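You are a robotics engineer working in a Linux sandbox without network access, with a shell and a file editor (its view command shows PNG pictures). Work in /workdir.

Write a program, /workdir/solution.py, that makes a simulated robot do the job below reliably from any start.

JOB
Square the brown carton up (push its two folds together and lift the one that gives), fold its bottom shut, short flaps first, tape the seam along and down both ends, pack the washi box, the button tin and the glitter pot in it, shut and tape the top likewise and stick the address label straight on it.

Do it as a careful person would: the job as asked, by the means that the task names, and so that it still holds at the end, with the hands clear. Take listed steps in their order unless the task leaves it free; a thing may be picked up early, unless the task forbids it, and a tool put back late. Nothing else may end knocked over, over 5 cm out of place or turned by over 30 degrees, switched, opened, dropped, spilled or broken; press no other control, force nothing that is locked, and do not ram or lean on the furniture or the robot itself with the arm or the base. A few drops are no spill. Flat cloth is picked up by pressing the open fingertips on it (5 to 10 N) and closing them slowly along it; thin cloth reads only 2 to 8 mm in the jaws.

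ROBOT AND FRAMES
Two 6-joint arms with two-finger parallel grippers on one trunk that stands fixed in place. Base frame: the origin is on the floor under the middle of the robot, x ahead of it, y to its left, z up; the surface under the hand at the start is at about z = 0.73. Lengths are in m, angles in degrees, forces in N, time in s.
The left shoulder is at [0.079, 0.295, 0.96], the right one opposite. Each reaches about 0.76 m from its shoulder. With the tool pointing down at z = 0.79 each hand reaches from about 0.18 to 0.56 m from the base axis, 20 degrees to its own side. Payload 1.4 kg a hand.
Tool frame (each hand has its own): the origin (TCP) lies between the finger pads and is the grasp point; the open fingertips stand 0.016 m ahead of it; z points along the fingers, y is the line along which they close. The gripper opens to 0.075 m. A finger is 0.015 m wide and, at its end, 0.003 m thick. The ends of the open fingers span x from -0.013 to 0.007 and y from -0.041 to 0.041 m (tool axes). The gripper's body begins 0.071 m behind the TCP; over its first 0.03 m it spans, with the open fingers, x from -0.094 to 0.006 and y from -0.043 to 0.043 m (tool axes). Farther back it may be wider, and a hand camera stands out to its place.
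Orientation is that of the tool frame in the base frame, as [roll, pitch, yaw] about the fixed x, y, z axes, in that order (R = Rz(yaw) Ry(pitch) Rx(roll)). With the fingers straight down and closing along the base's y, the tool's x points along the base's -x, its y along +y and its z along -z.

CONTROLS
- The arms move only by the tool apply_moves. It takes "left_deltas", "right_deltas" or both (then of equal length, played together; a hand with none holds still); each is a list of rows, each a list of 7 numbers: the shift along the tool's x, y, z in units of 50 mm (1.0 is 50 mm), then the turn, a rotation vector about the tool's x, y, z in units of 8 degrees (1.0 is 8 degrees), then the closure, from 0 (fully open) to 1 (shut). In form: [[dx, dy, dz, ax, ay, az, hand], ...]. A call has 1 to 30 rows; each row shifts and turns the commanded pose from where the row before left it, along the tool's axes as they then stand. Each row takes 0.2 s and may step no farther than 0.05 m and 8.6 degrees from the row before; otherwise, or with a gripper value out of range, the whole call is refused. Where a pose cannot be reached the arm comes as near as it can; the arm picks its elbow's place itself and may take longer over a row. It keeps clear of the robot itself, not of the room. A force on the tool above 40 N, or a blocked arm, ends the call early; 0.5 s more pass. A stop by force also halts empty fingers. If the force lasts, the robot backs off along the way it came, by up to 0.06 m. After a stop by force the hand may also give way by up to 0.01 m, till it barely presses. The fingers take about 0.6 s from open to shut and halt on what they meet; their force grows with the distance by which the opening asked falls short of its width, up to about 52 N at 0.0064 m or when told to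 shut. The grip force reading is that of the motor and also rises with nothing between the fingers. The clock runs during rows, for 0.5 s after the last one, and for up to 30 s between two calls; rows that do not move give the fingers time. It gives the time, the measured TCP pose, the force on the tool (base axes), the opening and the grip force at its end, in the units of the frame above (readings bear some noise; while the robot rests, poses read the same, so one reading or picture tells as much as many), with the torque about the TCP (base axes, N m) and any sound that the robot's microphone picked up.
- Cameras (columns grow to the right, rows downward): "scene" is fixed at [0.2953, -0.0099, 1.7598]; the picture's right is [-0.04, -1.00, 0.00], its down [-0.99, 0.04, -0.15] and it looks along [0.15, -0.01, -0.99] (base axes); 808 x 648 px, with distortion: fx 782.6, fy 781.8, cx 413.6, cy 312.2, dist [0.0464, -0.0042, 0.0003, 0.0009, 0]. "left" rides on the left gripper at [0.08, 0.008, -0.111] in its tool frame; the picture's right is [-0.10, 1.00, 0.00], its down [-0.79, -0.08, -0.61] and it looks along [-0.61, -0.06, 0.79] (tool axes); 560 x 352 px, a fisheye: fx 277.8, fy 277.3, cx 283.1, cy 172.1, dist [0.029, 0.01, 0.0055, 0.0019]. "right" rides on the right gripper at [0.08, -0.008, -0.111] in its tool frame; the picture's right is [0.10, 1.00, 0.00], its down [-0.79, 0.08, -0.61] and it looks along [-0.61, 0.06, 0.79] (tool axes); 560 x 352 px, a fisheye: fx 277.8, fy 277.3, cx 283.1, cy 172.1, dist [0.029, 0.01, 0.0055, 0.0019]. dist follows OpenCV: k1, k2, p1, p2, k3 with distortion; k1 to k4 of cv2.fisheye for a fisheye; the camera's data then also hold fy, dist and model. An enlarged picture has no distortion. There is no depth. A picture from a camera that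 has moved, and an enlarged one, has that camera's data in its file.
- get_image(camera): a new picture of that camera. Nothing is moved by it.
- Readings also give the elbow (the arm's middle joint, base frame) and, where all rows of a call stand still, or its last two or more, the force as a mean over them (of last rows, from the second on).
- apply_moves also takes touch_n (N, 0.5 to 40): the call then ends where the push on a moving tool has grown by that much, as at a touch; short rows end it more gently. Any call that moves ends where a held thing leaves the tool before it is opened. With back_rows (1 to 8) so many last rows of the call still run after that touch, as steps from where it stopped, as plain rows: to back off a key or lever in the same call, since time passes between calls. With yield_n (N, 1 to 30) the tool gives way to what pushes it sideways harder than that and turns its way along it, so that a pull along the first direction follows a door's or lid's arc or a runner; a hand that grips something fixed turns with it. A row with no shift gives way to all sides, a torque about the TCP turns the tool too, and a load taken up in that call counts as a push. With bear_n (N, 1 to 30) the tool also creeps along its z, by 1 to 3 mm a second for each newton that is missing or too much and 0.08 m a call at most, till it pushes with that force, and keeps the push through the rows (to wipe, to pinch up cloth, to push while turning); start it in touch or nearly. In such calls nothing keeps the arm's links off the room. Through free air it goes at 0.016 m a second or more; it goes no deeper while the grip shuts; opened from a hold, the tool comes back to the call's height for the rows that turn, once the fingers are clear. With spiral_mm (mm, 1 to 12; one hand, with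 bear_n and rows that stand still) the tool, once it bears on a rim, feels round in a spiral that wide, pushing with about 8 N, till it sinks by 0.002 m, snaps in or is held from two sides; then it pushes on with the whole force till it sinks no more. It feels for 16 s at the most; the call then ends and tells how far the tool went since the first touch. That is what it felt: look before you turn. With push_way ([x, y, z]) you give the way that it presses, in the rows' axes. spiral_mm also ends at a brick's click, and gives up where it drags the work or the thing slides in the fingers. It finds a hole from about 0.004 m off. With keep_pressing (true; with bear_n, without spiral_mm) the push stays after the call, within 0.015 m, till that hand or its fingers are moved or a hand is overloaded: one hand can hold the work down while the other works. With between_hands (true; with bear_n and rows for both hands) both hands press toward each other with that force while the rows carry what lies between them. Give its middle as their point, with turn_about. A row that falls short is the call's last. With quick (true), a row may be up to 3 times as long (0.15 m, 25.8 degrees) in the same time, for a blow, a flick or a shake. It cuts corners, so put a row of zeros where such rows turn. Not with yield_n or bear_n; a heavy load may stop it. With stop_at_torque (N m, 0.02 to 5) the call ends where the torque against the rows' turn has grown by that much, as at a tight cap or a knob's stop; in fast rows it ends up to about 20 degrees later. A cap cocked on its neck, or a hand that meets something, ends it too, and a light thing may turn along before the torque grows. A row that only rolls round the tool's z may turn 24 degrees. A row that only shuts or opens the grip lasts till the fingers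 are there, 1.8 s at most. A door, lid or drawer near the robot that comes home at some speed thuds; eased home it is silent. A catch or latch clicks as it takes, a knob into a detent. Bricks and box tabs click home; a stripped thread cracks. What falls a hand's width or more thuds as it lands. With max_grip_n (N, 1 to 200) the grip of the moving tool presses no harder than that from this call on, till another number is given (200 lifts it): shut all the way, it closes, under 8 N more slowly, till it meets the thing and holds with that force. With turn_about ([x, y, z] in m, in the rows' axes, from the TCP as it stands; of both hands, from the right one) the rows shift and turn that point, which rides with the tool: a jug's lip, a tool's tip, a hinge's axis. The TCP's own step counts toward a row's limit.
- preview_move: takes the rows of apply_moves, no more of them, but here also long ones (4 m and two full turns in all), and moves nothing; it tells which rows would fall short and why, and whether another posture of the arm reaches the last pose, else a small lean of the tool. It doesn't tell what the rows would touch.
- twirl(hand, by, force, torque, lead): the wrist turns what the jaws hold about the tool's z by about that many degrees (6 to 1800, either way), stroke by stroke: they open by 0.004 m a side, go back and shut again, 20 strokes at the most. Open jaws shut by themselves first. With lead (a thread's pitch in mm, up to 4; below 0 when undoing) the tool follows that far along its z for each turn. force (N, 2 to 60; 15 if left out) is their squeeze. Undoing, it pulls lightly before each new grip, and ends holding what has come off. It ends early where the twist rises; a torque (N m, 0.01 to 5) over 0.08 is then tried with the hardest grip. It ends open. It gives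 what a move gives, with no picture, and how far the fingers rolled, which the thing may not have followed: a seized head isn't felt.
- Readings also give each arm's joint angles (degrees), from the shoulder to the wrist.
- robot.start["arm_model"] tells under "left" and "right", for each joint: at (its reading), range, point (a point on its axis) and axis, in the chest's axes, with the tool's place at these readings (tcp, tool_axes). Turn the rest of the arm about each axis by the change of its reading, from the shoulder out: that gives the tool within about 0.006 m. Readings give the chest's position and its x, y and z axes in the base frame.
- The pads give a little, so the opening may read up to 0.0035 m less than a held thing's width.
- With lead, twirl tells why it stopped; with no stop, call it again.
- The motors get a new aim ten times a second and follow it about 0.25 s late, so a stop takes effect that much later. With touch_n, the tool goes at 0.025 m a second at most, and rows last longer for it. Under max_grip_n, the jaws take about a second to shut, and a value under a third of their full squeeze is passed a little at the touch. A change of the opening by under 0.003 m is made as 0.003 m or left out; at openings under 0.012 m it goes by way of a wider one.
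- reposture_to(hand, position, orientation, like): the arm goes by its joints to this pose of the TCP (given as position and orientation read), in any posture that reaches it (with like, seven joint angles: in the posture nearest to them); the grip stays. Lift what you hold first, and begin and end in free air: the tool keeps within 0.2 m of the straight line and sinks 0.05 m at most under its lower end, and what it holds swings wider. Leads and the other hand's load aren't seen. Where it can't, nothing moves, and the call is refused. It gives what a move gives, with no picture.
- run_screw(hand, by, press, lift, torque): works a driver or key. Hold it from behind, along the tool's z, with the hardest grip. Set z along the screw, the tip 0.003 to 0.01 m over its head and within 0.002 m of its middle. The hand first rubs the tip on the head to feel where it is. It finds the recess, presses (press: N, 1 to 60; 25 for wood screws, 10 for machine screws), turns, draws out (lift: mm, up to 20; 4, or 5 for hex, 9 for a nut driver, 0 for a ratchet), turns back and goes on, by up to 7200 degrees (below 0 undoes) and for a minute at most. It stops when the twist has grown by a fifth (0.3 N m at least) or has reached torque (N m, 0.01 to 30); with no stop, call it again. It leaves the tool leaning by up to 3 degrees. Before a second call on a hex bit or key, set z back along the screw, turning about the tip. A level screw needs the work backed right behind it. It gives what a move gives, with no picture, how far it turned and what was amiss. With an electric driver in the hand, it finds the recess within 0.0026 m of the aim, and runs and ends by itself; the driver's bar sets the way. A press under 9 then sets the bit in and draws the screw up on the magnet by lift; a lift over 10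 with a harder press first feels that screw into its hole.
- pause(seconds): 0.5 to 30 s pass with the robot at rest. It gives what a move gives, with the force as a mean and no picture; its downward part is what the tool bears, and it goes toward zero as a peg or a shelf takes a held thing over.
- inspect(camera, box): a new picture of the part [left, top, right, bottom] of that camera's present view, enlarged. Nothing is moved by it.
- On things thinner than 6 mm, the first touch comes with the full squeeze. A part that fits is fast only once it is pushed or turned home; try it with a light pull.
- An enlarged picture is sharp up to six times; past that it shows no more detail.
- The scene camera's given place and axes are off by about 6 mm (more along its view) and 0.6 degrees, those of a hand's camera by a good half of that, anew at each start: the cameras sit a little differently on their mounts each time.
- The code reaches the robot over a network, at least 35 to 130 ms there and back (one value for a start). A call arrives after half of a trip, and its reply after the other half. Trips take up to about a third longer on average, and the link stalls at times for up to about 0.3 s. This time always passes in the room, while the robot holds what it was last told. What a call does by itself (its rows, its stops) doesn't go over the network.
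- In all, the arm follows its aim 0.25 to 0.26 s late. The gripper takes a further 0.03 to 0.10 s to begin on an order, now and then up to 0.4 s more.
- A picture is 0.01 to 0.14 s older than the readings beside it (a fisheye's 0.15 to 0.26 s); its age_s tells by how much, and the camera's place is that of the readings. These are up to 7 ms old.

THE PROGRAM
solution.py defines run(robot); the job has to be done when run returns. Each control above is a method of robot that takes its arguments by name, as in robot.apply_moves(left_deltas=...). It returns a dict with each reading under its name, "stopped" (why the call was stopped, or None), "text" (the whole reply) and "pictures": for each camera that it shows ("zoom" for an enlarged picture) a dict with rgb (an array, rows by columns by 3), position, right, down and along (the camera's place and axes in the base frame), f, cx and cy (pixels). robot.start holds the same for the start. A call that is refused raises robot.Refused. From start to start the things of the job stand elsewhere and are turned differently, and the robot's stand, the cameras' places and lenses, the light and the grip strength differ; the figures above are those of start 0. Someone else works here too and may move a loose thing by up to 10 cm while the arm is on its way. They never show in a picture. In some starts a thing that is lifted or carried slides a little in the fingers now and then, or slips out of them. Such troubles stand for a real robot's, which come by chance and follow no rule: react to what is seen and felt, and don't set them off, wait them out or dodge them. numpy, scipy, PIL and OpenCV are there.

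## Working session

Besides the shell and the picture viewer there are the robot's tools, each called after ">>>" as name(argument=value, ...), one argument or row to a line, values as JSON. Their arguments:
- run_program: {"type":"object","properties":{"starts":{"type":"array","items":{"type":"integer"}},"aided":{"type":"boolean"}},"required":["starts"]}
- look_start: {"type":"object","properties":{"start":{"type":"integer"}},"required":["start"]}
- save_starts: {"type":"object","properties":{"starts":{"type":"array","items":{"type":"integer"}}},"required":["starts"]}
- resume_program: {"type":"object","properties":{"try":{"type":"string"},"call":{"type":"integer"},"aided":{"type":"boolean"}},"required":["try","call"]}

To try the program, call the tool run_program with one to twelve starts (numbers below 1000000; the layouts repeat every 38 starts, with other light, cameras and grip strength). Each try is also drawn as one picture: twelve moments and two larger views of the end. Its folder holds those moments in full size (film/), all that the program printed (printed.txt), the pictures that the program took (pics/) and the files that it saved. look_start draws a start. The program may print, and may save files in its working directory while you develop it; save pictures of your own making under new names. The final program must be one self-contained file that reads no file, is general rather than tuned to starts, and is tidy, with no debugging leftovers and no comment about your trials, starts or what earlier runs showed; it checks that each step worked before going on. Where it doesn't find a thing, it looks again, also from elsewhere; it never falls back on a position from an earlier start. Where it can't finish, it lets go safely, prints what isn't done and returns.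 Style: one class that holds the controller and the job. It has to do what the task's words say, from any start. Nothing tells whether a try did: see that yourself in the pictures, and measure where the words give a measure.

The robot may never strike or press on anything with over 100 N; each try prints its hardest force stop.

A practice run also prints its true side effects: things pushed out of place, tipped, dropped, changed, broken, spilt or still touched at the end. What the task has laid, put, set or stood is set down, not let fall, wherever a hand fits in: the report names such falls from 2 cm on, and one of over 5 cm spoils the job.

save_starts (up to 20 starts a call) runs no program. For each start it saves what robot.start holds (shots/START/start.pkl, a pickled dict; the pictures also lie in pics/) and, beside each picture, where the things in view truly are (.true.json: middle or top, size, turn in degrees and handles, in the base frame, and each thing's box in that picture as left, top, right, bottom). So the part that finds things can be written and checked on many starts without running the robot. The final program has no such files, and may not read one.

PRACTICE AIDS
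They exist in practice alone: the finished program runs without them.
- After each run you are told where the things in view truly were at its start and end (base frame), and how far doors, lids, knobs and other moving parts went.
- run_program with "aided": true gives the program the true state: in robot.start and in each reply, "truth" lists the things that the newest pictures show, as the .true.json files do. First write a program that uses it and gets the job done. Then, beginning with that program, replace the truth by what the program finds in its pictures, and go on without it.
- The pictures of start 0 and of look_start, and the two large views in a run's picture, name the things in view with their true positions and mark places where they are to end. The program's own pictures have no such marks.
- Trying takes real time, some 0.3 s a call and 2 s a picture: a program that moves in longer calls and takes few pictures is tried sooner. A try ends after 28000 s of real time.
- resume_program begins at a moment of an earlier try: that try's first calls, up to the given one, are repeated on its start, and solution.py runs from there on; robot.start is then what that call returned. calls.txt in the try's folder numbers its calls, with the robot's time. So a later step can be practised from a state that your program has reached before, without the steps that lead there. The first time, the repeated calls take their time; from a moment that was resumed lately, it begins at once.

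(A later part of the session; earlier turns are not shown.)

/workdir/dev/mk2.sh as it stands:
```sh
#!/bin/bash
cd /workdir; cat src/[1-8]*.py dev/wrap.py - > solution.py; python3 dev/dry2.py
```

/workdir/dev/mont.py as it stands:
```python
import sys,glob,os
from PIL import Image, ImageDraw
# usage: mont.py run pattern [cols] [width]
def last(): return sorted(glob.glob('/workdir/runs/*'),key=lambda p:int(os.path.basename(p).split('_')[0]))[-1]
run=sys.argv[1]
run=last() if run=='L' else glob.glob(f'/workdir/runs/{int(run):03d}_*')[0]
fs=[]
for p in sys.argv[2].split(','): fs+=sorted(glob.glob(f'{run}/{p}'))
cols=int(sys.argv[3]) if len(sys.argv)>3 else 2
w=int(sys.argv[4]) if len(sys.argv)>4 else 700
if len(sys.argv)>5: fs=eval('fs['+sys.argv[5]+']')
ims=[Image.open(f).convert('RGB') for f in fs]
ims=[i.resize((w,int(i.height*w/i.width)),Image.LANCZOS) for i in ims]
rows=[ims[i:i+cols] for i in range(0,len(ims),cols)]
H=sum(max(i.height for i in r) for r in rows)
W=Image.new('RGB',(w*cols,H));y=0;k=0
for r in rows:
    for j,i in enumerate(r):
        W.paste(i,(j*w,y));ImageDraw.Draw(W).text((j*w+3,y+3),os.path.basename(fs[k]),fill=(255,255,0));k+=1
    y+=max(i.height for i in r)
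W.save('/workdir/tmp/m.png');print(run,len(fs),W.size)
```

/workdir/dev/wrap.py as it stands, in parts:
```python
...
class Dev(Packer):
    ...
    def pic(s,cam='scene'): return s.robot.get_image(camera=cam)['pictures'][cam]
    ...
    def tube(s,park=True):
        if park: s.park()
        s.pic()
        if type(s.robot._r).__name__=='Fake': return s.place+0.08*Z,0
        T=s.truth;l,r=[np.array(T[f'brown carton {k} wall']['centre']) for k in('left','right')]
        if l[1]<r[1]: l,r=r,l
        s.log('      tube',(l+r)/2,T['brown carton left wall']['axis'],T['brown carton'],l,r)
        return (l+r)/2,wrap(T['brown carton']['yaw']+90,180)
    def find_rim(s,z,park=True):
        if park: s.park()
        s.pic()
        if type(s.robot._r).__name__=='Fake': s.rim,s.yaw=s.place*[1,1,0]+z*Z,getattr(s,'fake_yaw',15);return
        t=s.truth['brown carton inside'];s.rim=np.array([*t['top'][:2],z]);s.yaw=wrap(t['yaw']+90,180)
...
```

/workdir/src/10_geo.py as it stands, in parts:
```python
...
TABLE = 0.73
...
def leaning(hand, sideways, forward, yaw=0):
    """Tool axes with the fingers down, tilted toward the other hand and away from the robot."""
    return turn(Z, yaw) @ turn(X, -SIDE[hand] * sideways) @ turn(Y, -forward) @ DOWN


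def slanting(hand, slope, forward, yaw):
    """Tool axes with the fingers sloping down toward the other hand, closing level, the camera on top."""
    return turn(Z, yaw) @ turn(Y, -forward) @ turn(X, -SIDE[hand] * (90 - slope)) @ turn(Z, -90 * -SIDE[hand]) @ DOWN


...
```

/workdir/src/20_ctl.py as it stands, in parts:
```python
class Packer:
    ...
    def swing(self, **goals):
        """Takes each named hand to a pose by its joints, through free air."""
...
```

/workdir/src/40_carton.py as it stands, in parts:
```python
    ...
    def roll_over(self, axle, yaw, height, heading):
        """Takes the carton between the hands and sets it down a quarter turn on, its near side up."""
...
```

View /workdir/tmp/m.png

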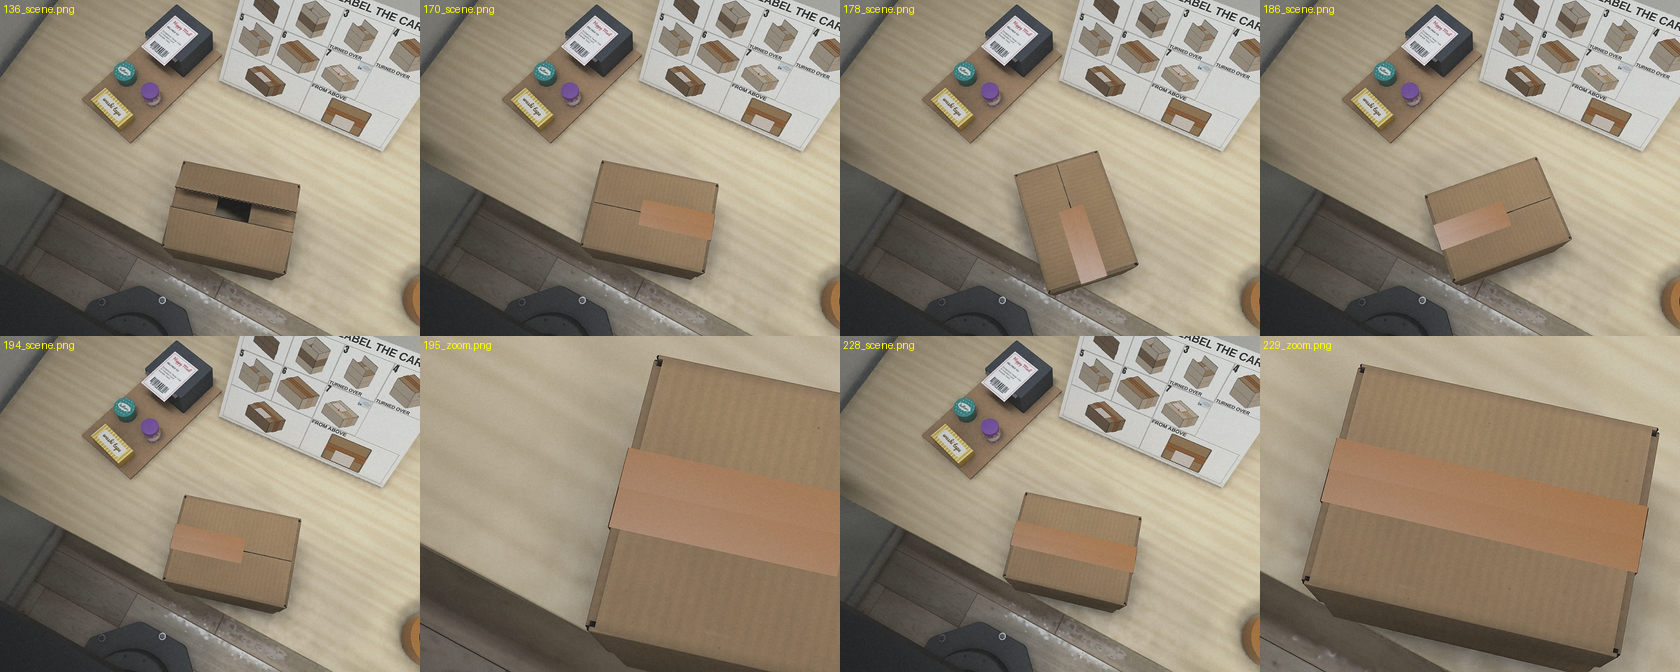

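```bash
cd /workdir && tail -1 runs/066_start22/calls.txt && cat > tmp/main.py <<'E'
def run(robot):
    b=Dev(robot,66,191)
    b.roll_over(b.rim-0.053*Z,b.yaw,0.083,0)
    axle,yaw=b.tube()
    b.roll_over(axle*[1,1,0]+(TABLE+0.083)*Z,yaw,0.052,0)
    b.find_rim(0.831)
    b.swing(right=(np.array([0.42,-0.47,0.85]),slanting('right',45,10,0)));b.pic('right')
    b.swing(left=(np.array([0.36,0.17,0.88]),leaning('left',10,10,-90)));b.pic('left')
E
dev/mk2.sh < tmp/main.py
```

```text
191 391.8 s inspect
dry ok 18 calls 42 s
```

>>> resume_program(
  try="066_start22",
  call=191,
  aided=true,
)

```text
start 22: the program ran to its end; ended at 435 s after 22 calls; force stops 0; side effects: none; picture: runs/067_start22/film.png
truly, at the start (base frame, m): brown carton middle [0.484, -0.094, 0.732], turned -91.0 degrees; washi box middle [0.57, 0.227, 0.75], turned -108.0 degrees; brown carton inside top [0.442, -0.094, 0.813], turned -91.0 degrees; button tin middle [0.664, 0.248, 0.752], turned -95.0 degrees; glitter pot middle [0.641, 0.162, 0.761], turned -105.0 degrees; address label middle [0.765, 0.175, 0.811], turned -105.0 degrees; brown carton left bottom flap middle [0.4, -0.063, 0.738], turned to 0.0 degrees (shut 90.0, open 0.0); brown carton front bottom flap middle [0.395, -0.093, 0.732], turned to 0.0 degrees (shut 90.0, open 0.0); brown carton back bottom flap middle [0.393, -0.253, 0.741], turned to 0.0 degrees (shut 90.0, open 0.0); brown carton left wall middle [0.485, -0.064, 0.738], turned to 2.0 degrees (shut 90.0, open 0.0); brown carton back wall middle [0.482, -0.254, 0.741], turned to 178.0 degrees (shut 90.0, open 0.0); brown carton left top flap middle [0.57, -0.065, 0.738], turned to 0.0 degrees (shut 90.0, open 0.0); brown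 carton front top flap middle [0.573, -0.095, 0.732], turned to 0.0 degrees (shut 90.0, open 0.0); brown carton back top flap middle [0.571, -0.255, 0.741], turned to 0.0 degrees (shut 90.0, open 0.0)
truly, at the end (base frame, m): brown carton middle [0.349, -0.14, 0.78], turned 89.0 degrees; washi box middle [0.57, 0.227, 0.75], turned -108.0 degrees; brown carton inside top [0.43, -0.141, 0.738], turned 89.0 degrees; button tin middle [0.664, 0.248, 0.752], turned -95.0 degrees; glitter pot middle [0.641, 0.162, 0.761], turned -105.0 degrees; address label middle [0.765, 0.175, 0.811], turned -105.0 degrees; red tape gun middle [0.463, -0.599, 0.759], turned 23.0 degrees; brown carton right top flap middle [0.432, -0.03, 0.865], turned to 0.0 degrees (shut 90.0, open 0.0); brown carton left top flap middle [0.429, -0.252, 0.865], turned to 1.4 degrees (shut 90.0, open 0.0); brown carton left wall middle [0.429, -0.253, 0.78], turned to 90.1 degrees (shut 90.0, open 0.0); brown carton right wall middle [0.433, -0.029, 0.78], turned to 90.1 degrees (shut 90.0, open 0.0); brown carton left bottom flap middle [0.429, -0.212, 0.736], turned to 90.0 degrees (shut 90.0, open 0.0); brown carton right bottom flap middle [0.432, -0.07, 0.736], turned to 90.0 degrees (shut 90.0, open 0.0); brown carton front top flap middle [0.349, -0.14, 0.869], turned to 1.0 degrees (shut 90.0, open 0.0); brown carton back top flap middle [0.513, -0.143, 0.869], turned to -0.5 degrees (shut 90.0, open 0.0); brown carton front bottom flap middle [0.389, -0.14, 0.732], turned to 90.3 degrees (shut 90.0, open 0.0)
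truly, parts that move: brown carton left bottom flap turns from 90 (shut) to 0 (open) degrees: 0 at the start, 0 to 90 on the way, 90 at the end; brown carton front bottom flap turns from 90 (shut) to 0 (open) degrees: 0 at the start, 0 to 90.3 on the way, 90.3 at the end; brown carton back bottom flap turns from 90 (shut) to 0 (open) degrees: 0 at the start, 0 to 90.3 on the way, 90.3 at the end; brown carton left wall turns from 90 (shut) to 0 (open) degrees: 2 at the start, 2 to 90.1 on the way, 90.1 at the end; brown carton back wall turns from 90 (shut) to 0 (open) degrees: 178 at the start, 89.9 to 178 on the way, 89.9 at the end; brown carton left top flap turns from 90 (shut) to 0 (open) degrees: 0 at the start, 0 to 4.5 on the way, 1.4 at the end; brown carton front top flap turns from 90 (shut) to 0 (open) degrees: 0 at the start, -3.4 to 8.2 on the way, 1 at the end; brown carton back top flap turns from 90 (shut) to 0 (open) degrees: 0 at the start, -4 to 4.4 on the way, -0.5 at the end
```

```bash
cd /workdir && dev/lg 200 130 | grep -vE "park|:sw|:tr" | cut -c1-120 | head -60; python3 dev/mont.py L 'pics/*.png' 4 420 -4:
```

```text
runs/067_start22
 wall 90 B [90,90,90,90] T [0,0,1,-1] [0.452,-0.147,0.901] 104.0 90
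193 396 roll_over:mo l [406 4 857] e [-9 2 -1] [0 1 -1] F [0 0 2] o 0 m 61 
193 396 roll_over:mo r [489 -296 855] e [0 -1 -3] [-1 1 0] F [0 0 1] o 56 m 6 
195 399 roll_over:mo l [426 -35 841] e [-4 23 -17] [6 2 1] F [-7 17 4] o 0 m 62 
195 399 roll_over:mo r [484 -247 855] e [10 -11 -3] [-1 -2 -3] F [5 -13 -1] o 56 m 8 
 wall 90 B [90,90,90,90] T [0,0,1,-1] [0.457,-0.137,0.902] 107.0 90
196 403 through:mo l [442 -31 797] e [2 28 -16] [7 1 3] F [0 10 6] o 0 m 63 
196 403 through:mo r [444 -250 812] e [4 -9 -1] [-1 -3 1] F [-3 -12 6] o 56 m 20 
 wall 90 B [90,90,90,90] T [0,0,1,0] [0.457,-0.137,0.902] 91.0 90
197 404 roll_over:mo l [446 0 810] e [6 1 -3] [1 0 2] F [5 -2 -1] o 0 m 60 
197 404 roll_over:mo r [447 -298 813] e [7 0 0] [1 -2 -1] F [-4 4 2] o 56 m 9 
 wall 90 B [90,90,90,90] T [0,0,1,0] [0.457,-0.137,0.902] 90.0 90
198 406 roll_over:mo l [453 19 968] e [13 -4 -2] [0 -2 1] F [0 -2 -2] o 0 m 48 
198 406 roll_over:mo r [441 -324 965] e [1 -1 -5] [0 0 0] F [2 -1 -1] o 56 m 9 
200 get_image scene
 tube [0.43 -0.143 0.78 ] [0.0, 0.0, -1.0] {'name': 'brown carton', 'centre': [0.349, -0.143, 0.78], 'size': [0.22, 0.09
 wall 90 B [90,90,90,90] T [0,0,1,0] [0.43,-0.143,0.738] 90.0 90
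202 414 roll_over:mo l [424 13 813] e [-7 3 0] [0 1 -1] F [0 0 2] o 0 m 59 
202 414 roll_over:mo r [430 -295 806] e [0 2 -7] [0 2 0] F [-1 0 2] o 56 m 10 
204 417 roll_over:mo l [433 -31 799] e [3 21 -14] [5 -1 1] F [-6 16 5] o 0 m 63 
204 417 roll_over:mo r [445 -250 814] e [14 -15 1] [-2 -3 -4] F [0 -12 2] o 56 m 4 
 wall 90 B [90,90,90,90] T [4,0,1,0] [0.439,-0.137,0.738] 93.0 90
205 422 through:mo l [437 -28 762] e [-3 30 -20] [8 2 2] F [0 14 7] o 0 m 63 
205 422 through:mo r [441 -246 806] e [1 -5 24] [3 -1 -1] F [-1 -20 18] o 56 m 24 
 wall 90 B [90,90,90,90] T [2,0,1,0] [0.432,-0.134,0.738] 90.0 90
206 423 roll_over:mo l [442 -2 775] e [2 -1 -7] [1 0 1] F [4 -2 -2] o 0 m 60 
206 423 roll_over:mo r [446 -300 786] e [6 -2 4] [0 -2 -1] F [-5 3 2] o 56 m 13 
 wall 90 B [90,90,90,90] T [1,0,1,0] [0.43,-0.141,0.738] 89.0 90
207 425 roll_over:mo l [450 19 966] e [10 -4 -4] [0 -2 1] F [1 -1 -2] o 0 m 48 
207 425 roll_over:mo r [444 -327 967] e [4 -3 -3] [-1 -1 0] F [0 0 -1] o 56 m 8 
209 get_image scene
211 get_image right
213 get_image left
/workdir/runs/067_start22 4 (1680, 336)
```

View /workdir/tmp/m.png

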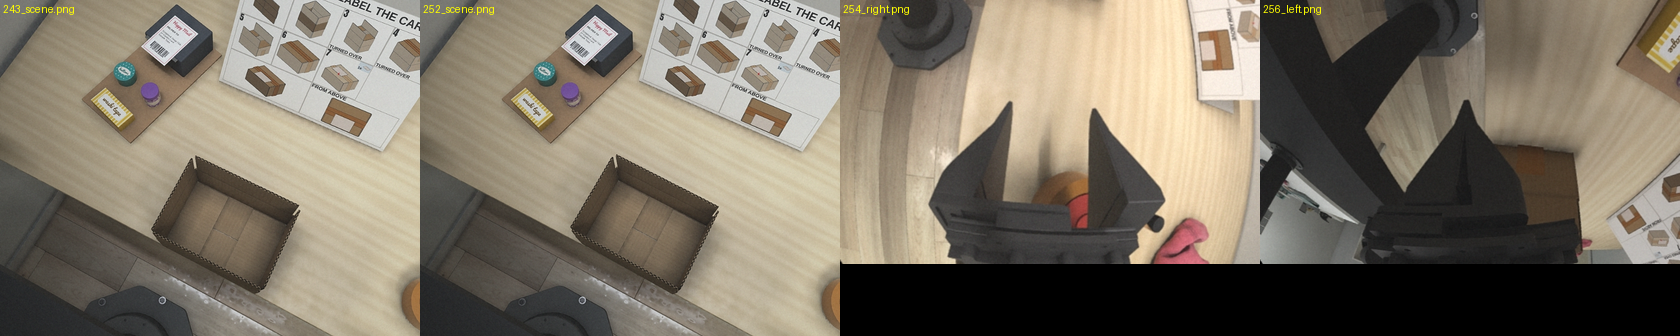

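```bash
cd /workdir; ls; ls src dev; wc -l src/*
```

```text
__pycache__
dev
pics
runs
shots
solution.py
src
start0
tmp
dev:
aik.py
cam.py
caps.py
dry.py
dry2.py
geo.py
kin.py
lay.py
lg
lib0.py
lib1.py
mk.sh
mk2.sh
mont.py
wrap.py

src:
10_geo.py
20_ctl.py
40_carton.py
50_tape.py
  133 src/10_geo.py
  107 src/20_ctl.py
  222 src/40_carton.py
   64 src/50_tape.py
  526 total
```

```bash
cd /workdir; cat src/10_geo.py src/20_ctl.py
```

```text
"""Squares up, closes, packs, tapes and labels a carton with two arms."""
import cv2
import numpy as np
from scipy import ndimage, optimize
from scipy.spatial.transform import Rotation

X, Y, Z = np.eye(3)
DOWN = np.diag([-1.0, 1.0, -1.0])
HANDS = ('left', 'right')
SIDE = {'left': 1, 'right': -1}
OPEN, SHUT = 0.0, 1.0
JOINT_RANGE = np.array([[-148, 173], [-88, 118], [2, 175], [-88, 88], [2, 178], [-118, 118]])
STIFFNESS = np.array([300, 300, 300, 25, 14, 12])
FINGERTIP = 0.016

TABLE = 0.73
HALF_LENGTH, HALF_WIDTH, WALL, FLAP, CARD = 0.1134, 0.0833, 0.096, 0.08, 0.0035
HEADING = 15
ROLLER, ROLLER_RADIUS = np.array([0.231, -0.034, 0.0]), 0.012
GUN_GRIP, GUN_MIDDLE, GUN_WEIGHT = np.array([0.035, 0.0, -0.007]), np.array([0.11, 0.012, 0.0]), 4.9
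GUN_REST = np.array([0.39, -0.65, TABLE + 0.029]), 22


def unit(vector):
    return np.asarray(vector, float) / np.linalg.norm(vector)


def sin(degrees):
    return np.sin(np.radians(degrees))


def cos(degrees):
    return np.cos(np.radians(degrees))


def wrap(degrees, period=360):
    return (degrees + period / 2) % period - period / 2


def turn(axis, degrees):
    x, y, z = unit(axis)
    cross = np.array([[0, -z, y], [z, 0, -x], [-y, x, 0]])
    return np.eye(3) + sin(degrees) * cross + (1 - cos(degrees)) * cross @ cross


def turn_vector(axes):
    return Rotation.from_matrix(axes).as_rotvec(degrees=True)


def axes_from(z, x):
    z = unit(z)
    x = unit(x - z * (x @ z))
    return np.column_stack([x, np.cross(z, x), z])


def tip(point, axes):
    """The tool pose that puts the fingertips at a point."""
    return np.asarray(point, float) - FINGERTIP * axes[:, 2], axes


def leaning(hand, sideways, forward, yaw=0):
    """Tool axes with the fingers down, tilted toward the other hand and away from the robot."""
    return turn(Z, yaw) @ turn(X, -SIDE[hand] * sideways) @ turn(Y, -forward) @ DOWN


def slanting(hand, slope, forward, yaw):
    """Tool axes with the fingers sloping down toward the other hand, closing level, the camera on top."""
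    return turn(Z, yaw) @ turn(Y, -forward) @ turn(X, -SIDE[hand] * (90 - slope)) @ turn(Z, -90 * -SIDE[hand]) @ DOWN


def joints(hand, position, axes):
    """Joint angles for a tool pose, and the arm's stretch (over 1: out of reach)."""
    mirror = -SIDE[hand]
    wrist = position - axes @ [0.044, 0, 0.1664] - [0.06, -0.3 * mirror, 0.96]
    heading = np.degrees(np.arctan2(wrist[1], wrist[0]))
    local = turn(Z, -heading) @ axes
    pitch, yaw = np.arctan2(-local[2, 2], local[0, 2]), np.arcsin(np.clip(local[1, 2], -1, 1))
    out = np.hypot(*wrist[:2]) - 0.02 - 0.074 * np.cos(pitch)
    up = wrist[2] + 0.074 * np.sin(pitch)
    upper, fore, span = 0.264, 0.25224, np.hypot(out, up)
    shoulder = np.arctan2(out, up) - np.arccos(np.clip((upper**2 + span**2 - fore**2) / (2 * upper * span), -1, 1))
    elbow = np.pi + 0.24018 - np.arccos(np.clip((upper**2 + fore**2 - span**2) / (2 * upper * fore), -1, 1))
    back = np.array([np.sin(pitch), 0, np.cos(pitch)]) @ local
    roll = np.arctan2(back[1], -back[0])
    rest = np.degrees([shoulder, elbow, pitch - shoulder - elbow + np.pi / 2, np.pi / 2 - mirror * yaw, mirror * roll])
    return np.r_[mirror * heading, rest], span / (upper + fore)


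def tool_pose(hand, angles):
    """The tool pose for joint angles."""
    mirror = -SIDE[hand]
    heading, shoulder, elbow, bend, yaw, roll = angles
    forearm = shoulder + elbow - 13.761
    arm = turn(Z, mirror * heading)
    link = arm @ turn(Y, shoulder + elbow + bend - 90)
    axes = link @ turn(Z, mirror * (90 - yaw)) @ axes_from(X, -Z) @ turn(Z, mirror * roll)
    wrist = arm @ (0.02 * X + 0.264 * turn(Y, shoulder) @ Z + 0.25224 * turn(Y, forearm) @ Z) + 0.074 * link @ X
    return wrist + [0.06, -0.3 * mirror, 0.96] + axes @ [0.044, 0, 0.1664], axes


def margin(hand, position, axes):
    """How far a pose lies inside the arm's reach, in about degrees."""
    angles, stretch = joints(hand, position, axes)
    return min((angles - JOINT_RANGE[:, 0]).min(), (JOINT_RANGE[:, 1] - angles).min(), (1 - stretch) * 500)


NUDGES = [turn(axis, by) for axis in (X, Y, Z, X + Y, X - Y, X + Z, X - Z, Y + Z, Y - Z) for by in (2, -2)]


def eased(hand, position, axes, pivot):
    """The pose, tilted about a point of the tool as far as is needed to reach it."""
    point = position + axes @ pivot
    for _ in range(30):
        if margin(hand, point - axes @ pivot, axes) >= 2:
            break
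        axes = max((nudge @ axes for nudge in NUDGES), key=lambda a: margin(hand, point - a @ pivot, a))
    return point - axes @ pivot, axes


def pushing(hand, position, axes, forces):
    """The aim at which the soft arm, at this pose, exerts the forces, each given with its point on the tool."""
    angles = joints(hand, position, axes)[0]
    poses = [tool_pose(hand, angles + step) for step in np.vstack([np.zeros(6), np.eye(6)])]
    torque = np.zeros(6)
    for point, force in forces:
        places = np.array([p + a @ point for p, a in poses])
        torque += np.degrees(places[1:] - places[0]) @ force
    if not torque.any():
        return position, axes
    return tool_pose(hand, np.clip(angles + np.degrees(torque / STIFFNESS), *(JOINT_RANGE + [1, -1]).T))


CARRYING_HOLD, TAPING_HOLD = turn(Y, -25) @ DOWN, turn(Y, -20) @ turn(Z, 180) @ DOWN


class Packer:
    """Drives both arms through the job. A step that cannot be finished raises RuntimeError."""

    def __init__(self, robot):
        self.robot = robot
        self.now = robot.start
        self.aim = {hand: self.pose(hand) for hand in HANDS}
        self.closure = {hand: OPEN for hand in HANDS}
        self.goal = dict(self.aim)
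        self.sag = {hand: (np.zeros(3), np.eye(3)) for hand in HANDS}
        self.push = {hand: np.zeros(3) for hand in HANDS}
        self.pivot = {hand: FINGERTIP * Z for hand in HANDS}
        self.load = {hand: (np.zeros(3), np.zeros(3)) for hand in HANDS}

    # Moving

    def pose(self, hand):
        axes = Rotation.from_euler('xyz', self.now[hand + '_orientation'], degrees=True).as_matrix()
        return np.array(self.now[hand + '_position'], float), axes

    def tip_of(self, hand):
        position, axes = self.pose(hand)
        return position + axes @ self.pivot[hand]

    def play(self, poses, **limits):
        """Sends the poses as rows. Returns False where the robot stopped on the way."""
        count = max(map(len, poses.values()))
        for first in range(0, count, 30):
            deltas = {}
            for hand, way in poses.items():
                rows = deltas[hand + '_deltas'] = []
                for position, axes in way[first:first + 30]:
                    at, facing = self.aim[hand]
                    rows.append([*(facing.T @ (position - at) / 0.05).tolist(),
                                 *(turn_vector(facing.T @ axes) / 8).tolist(), float(self.closure[hand])])
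                    self.aim[hand] = position, axes
            self.now = self.robot.apply_moves(**deltas, **limits)
            if self.now['stopped'] or any(' hand out' in key for key in self.now):
                for hand in poses:
                    self.aim[hand] = self.goal[hand] = self.pose(hand)
                return False
        return True

    def move(self, step=0.03, degrees=7, limits=None, **ways):
        """Takes each named hand straight through a pose or a list of poses, in step with the other.

        A pose may carry a third item, the force with which the hand pushes from there on."""
        ways = {hand: way if isinstance(way, list) else [way] for hand, way in ways.items()}
        poses = {hand: [self.aim[hand]] for hand in ways}
        for index in range(max(map(len, ways.values()))):
            legs = {}
            for hand, way in ways.items():
                position, axes, *push = way[min(index, len(way) - 1)]
                self.push[hand] = push[0] if push else self.push[hand]
                self.goal[hand] = position, axes = eased(hand, position, axes, self.pivot[hand])
                droop, twist = self.sag[hand]
                position, axes = eased(hand, position + droop, twist @ axes, self.pivot[hand])
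                position, axes = pushing(hand, position, axes, [(self.pivot[hand], self.push[hand]), self.load[hand]])
                at, facing = poses[hand][-1]
                legs[hand] = at, facing, position - at, turn_vector(facing.T @ axes)
            count = max(1, *(int(np.ceil(max(np.linalg.norm(shift) / step, np.linalg.norm(roll) / degrees) - 1e-6))
                             for _, _, shift, roll in legs.values()))
            for hand, (at, facing, shift, roll) in legs.items():
                poses[hand] += [(at + part * shift, facing @ Rotation.from_rotvec(part * roll, degrees=True).as_matrix())
                                for part in np.arange(1, count + 1) / count]
        return self.play({hand: way[1:] for hand, way in poses.items()}, **(limits or {}))

    def swing(self, **goals):
        """Takes each named hand to a pose by its joints, through free air."""
        ends = {}
        for hand, goal in goals.items():
            self.sag[hand], self.push[hand] = (np.zeros(3), np.eye(3)), np.zeros(3)
            self.goal[hand] = eased(hand, *goal[:2], self.pivot[hand])
            end = pushing(hand, *self.goal[hand], [self.load[hand]])
            ends[hand] = np.clip(joints(hand, *self.aim[hand])[0], *JOINT_RANGE.T), joints(hand, *end)[0]
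        for count in range(1, 200):
            poses = {hand: [self.aim[hand]] + [tool_pose(hand, a + (b - a) * (k + 1) / count) for k in range(count)]
                     for hand, (a, b) in ends.items()}
            if all(np.linalg.norm(p[0] - q[0]) < 0.045 and np.linalg.norm(turn_vector(p[1].T @ q[1])) < 8.3
                   for way in poses.values() for p, q in zip(way, way[1:])):
                break
        return self.play({hand: way[1:] for hand, way in poses.items()})

    def shift(self, step=0.03, **shifts):
        return self.move(step, **{hand: (self.goal[hand][0] + by, self.goal[hand][1]) for hand, by in shifts.items()})

    def lag(self, hand):
        """How far the working point is off its goal."""
        position, axes = self.goal[hand]
        return self.tip_of(hand) - position - axes @ self.pivot[hand]

    def trim(self, *hands):
        """Measures how far the soft arms hang off their goal in free air, and allows for it from here on."""
        for hand in hands:
            (position, axes), (wanted, facing), (droop, twist) = self.pose(hand), self.goal[hand], self.sag[hand]
            self.sag[hand] = droop + 0.8 * (wanted - position), twist @ Rotation.from_rotvec(
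                0.8 * turn_vector(facing @ axes.T), degrees=True).as_matrix()
        return self.move(**{hand: self.goal[hand] for hand in hands})

    def grip(self, force=200, **closures):
        self.closure.update(closures)
        return self.play({hand: [self.aim[hand]] for hand in closures}, max_grip_n=force)

    def wait(self, seconds):
        self.now = self.robot.pause(seconds=seconds)
```

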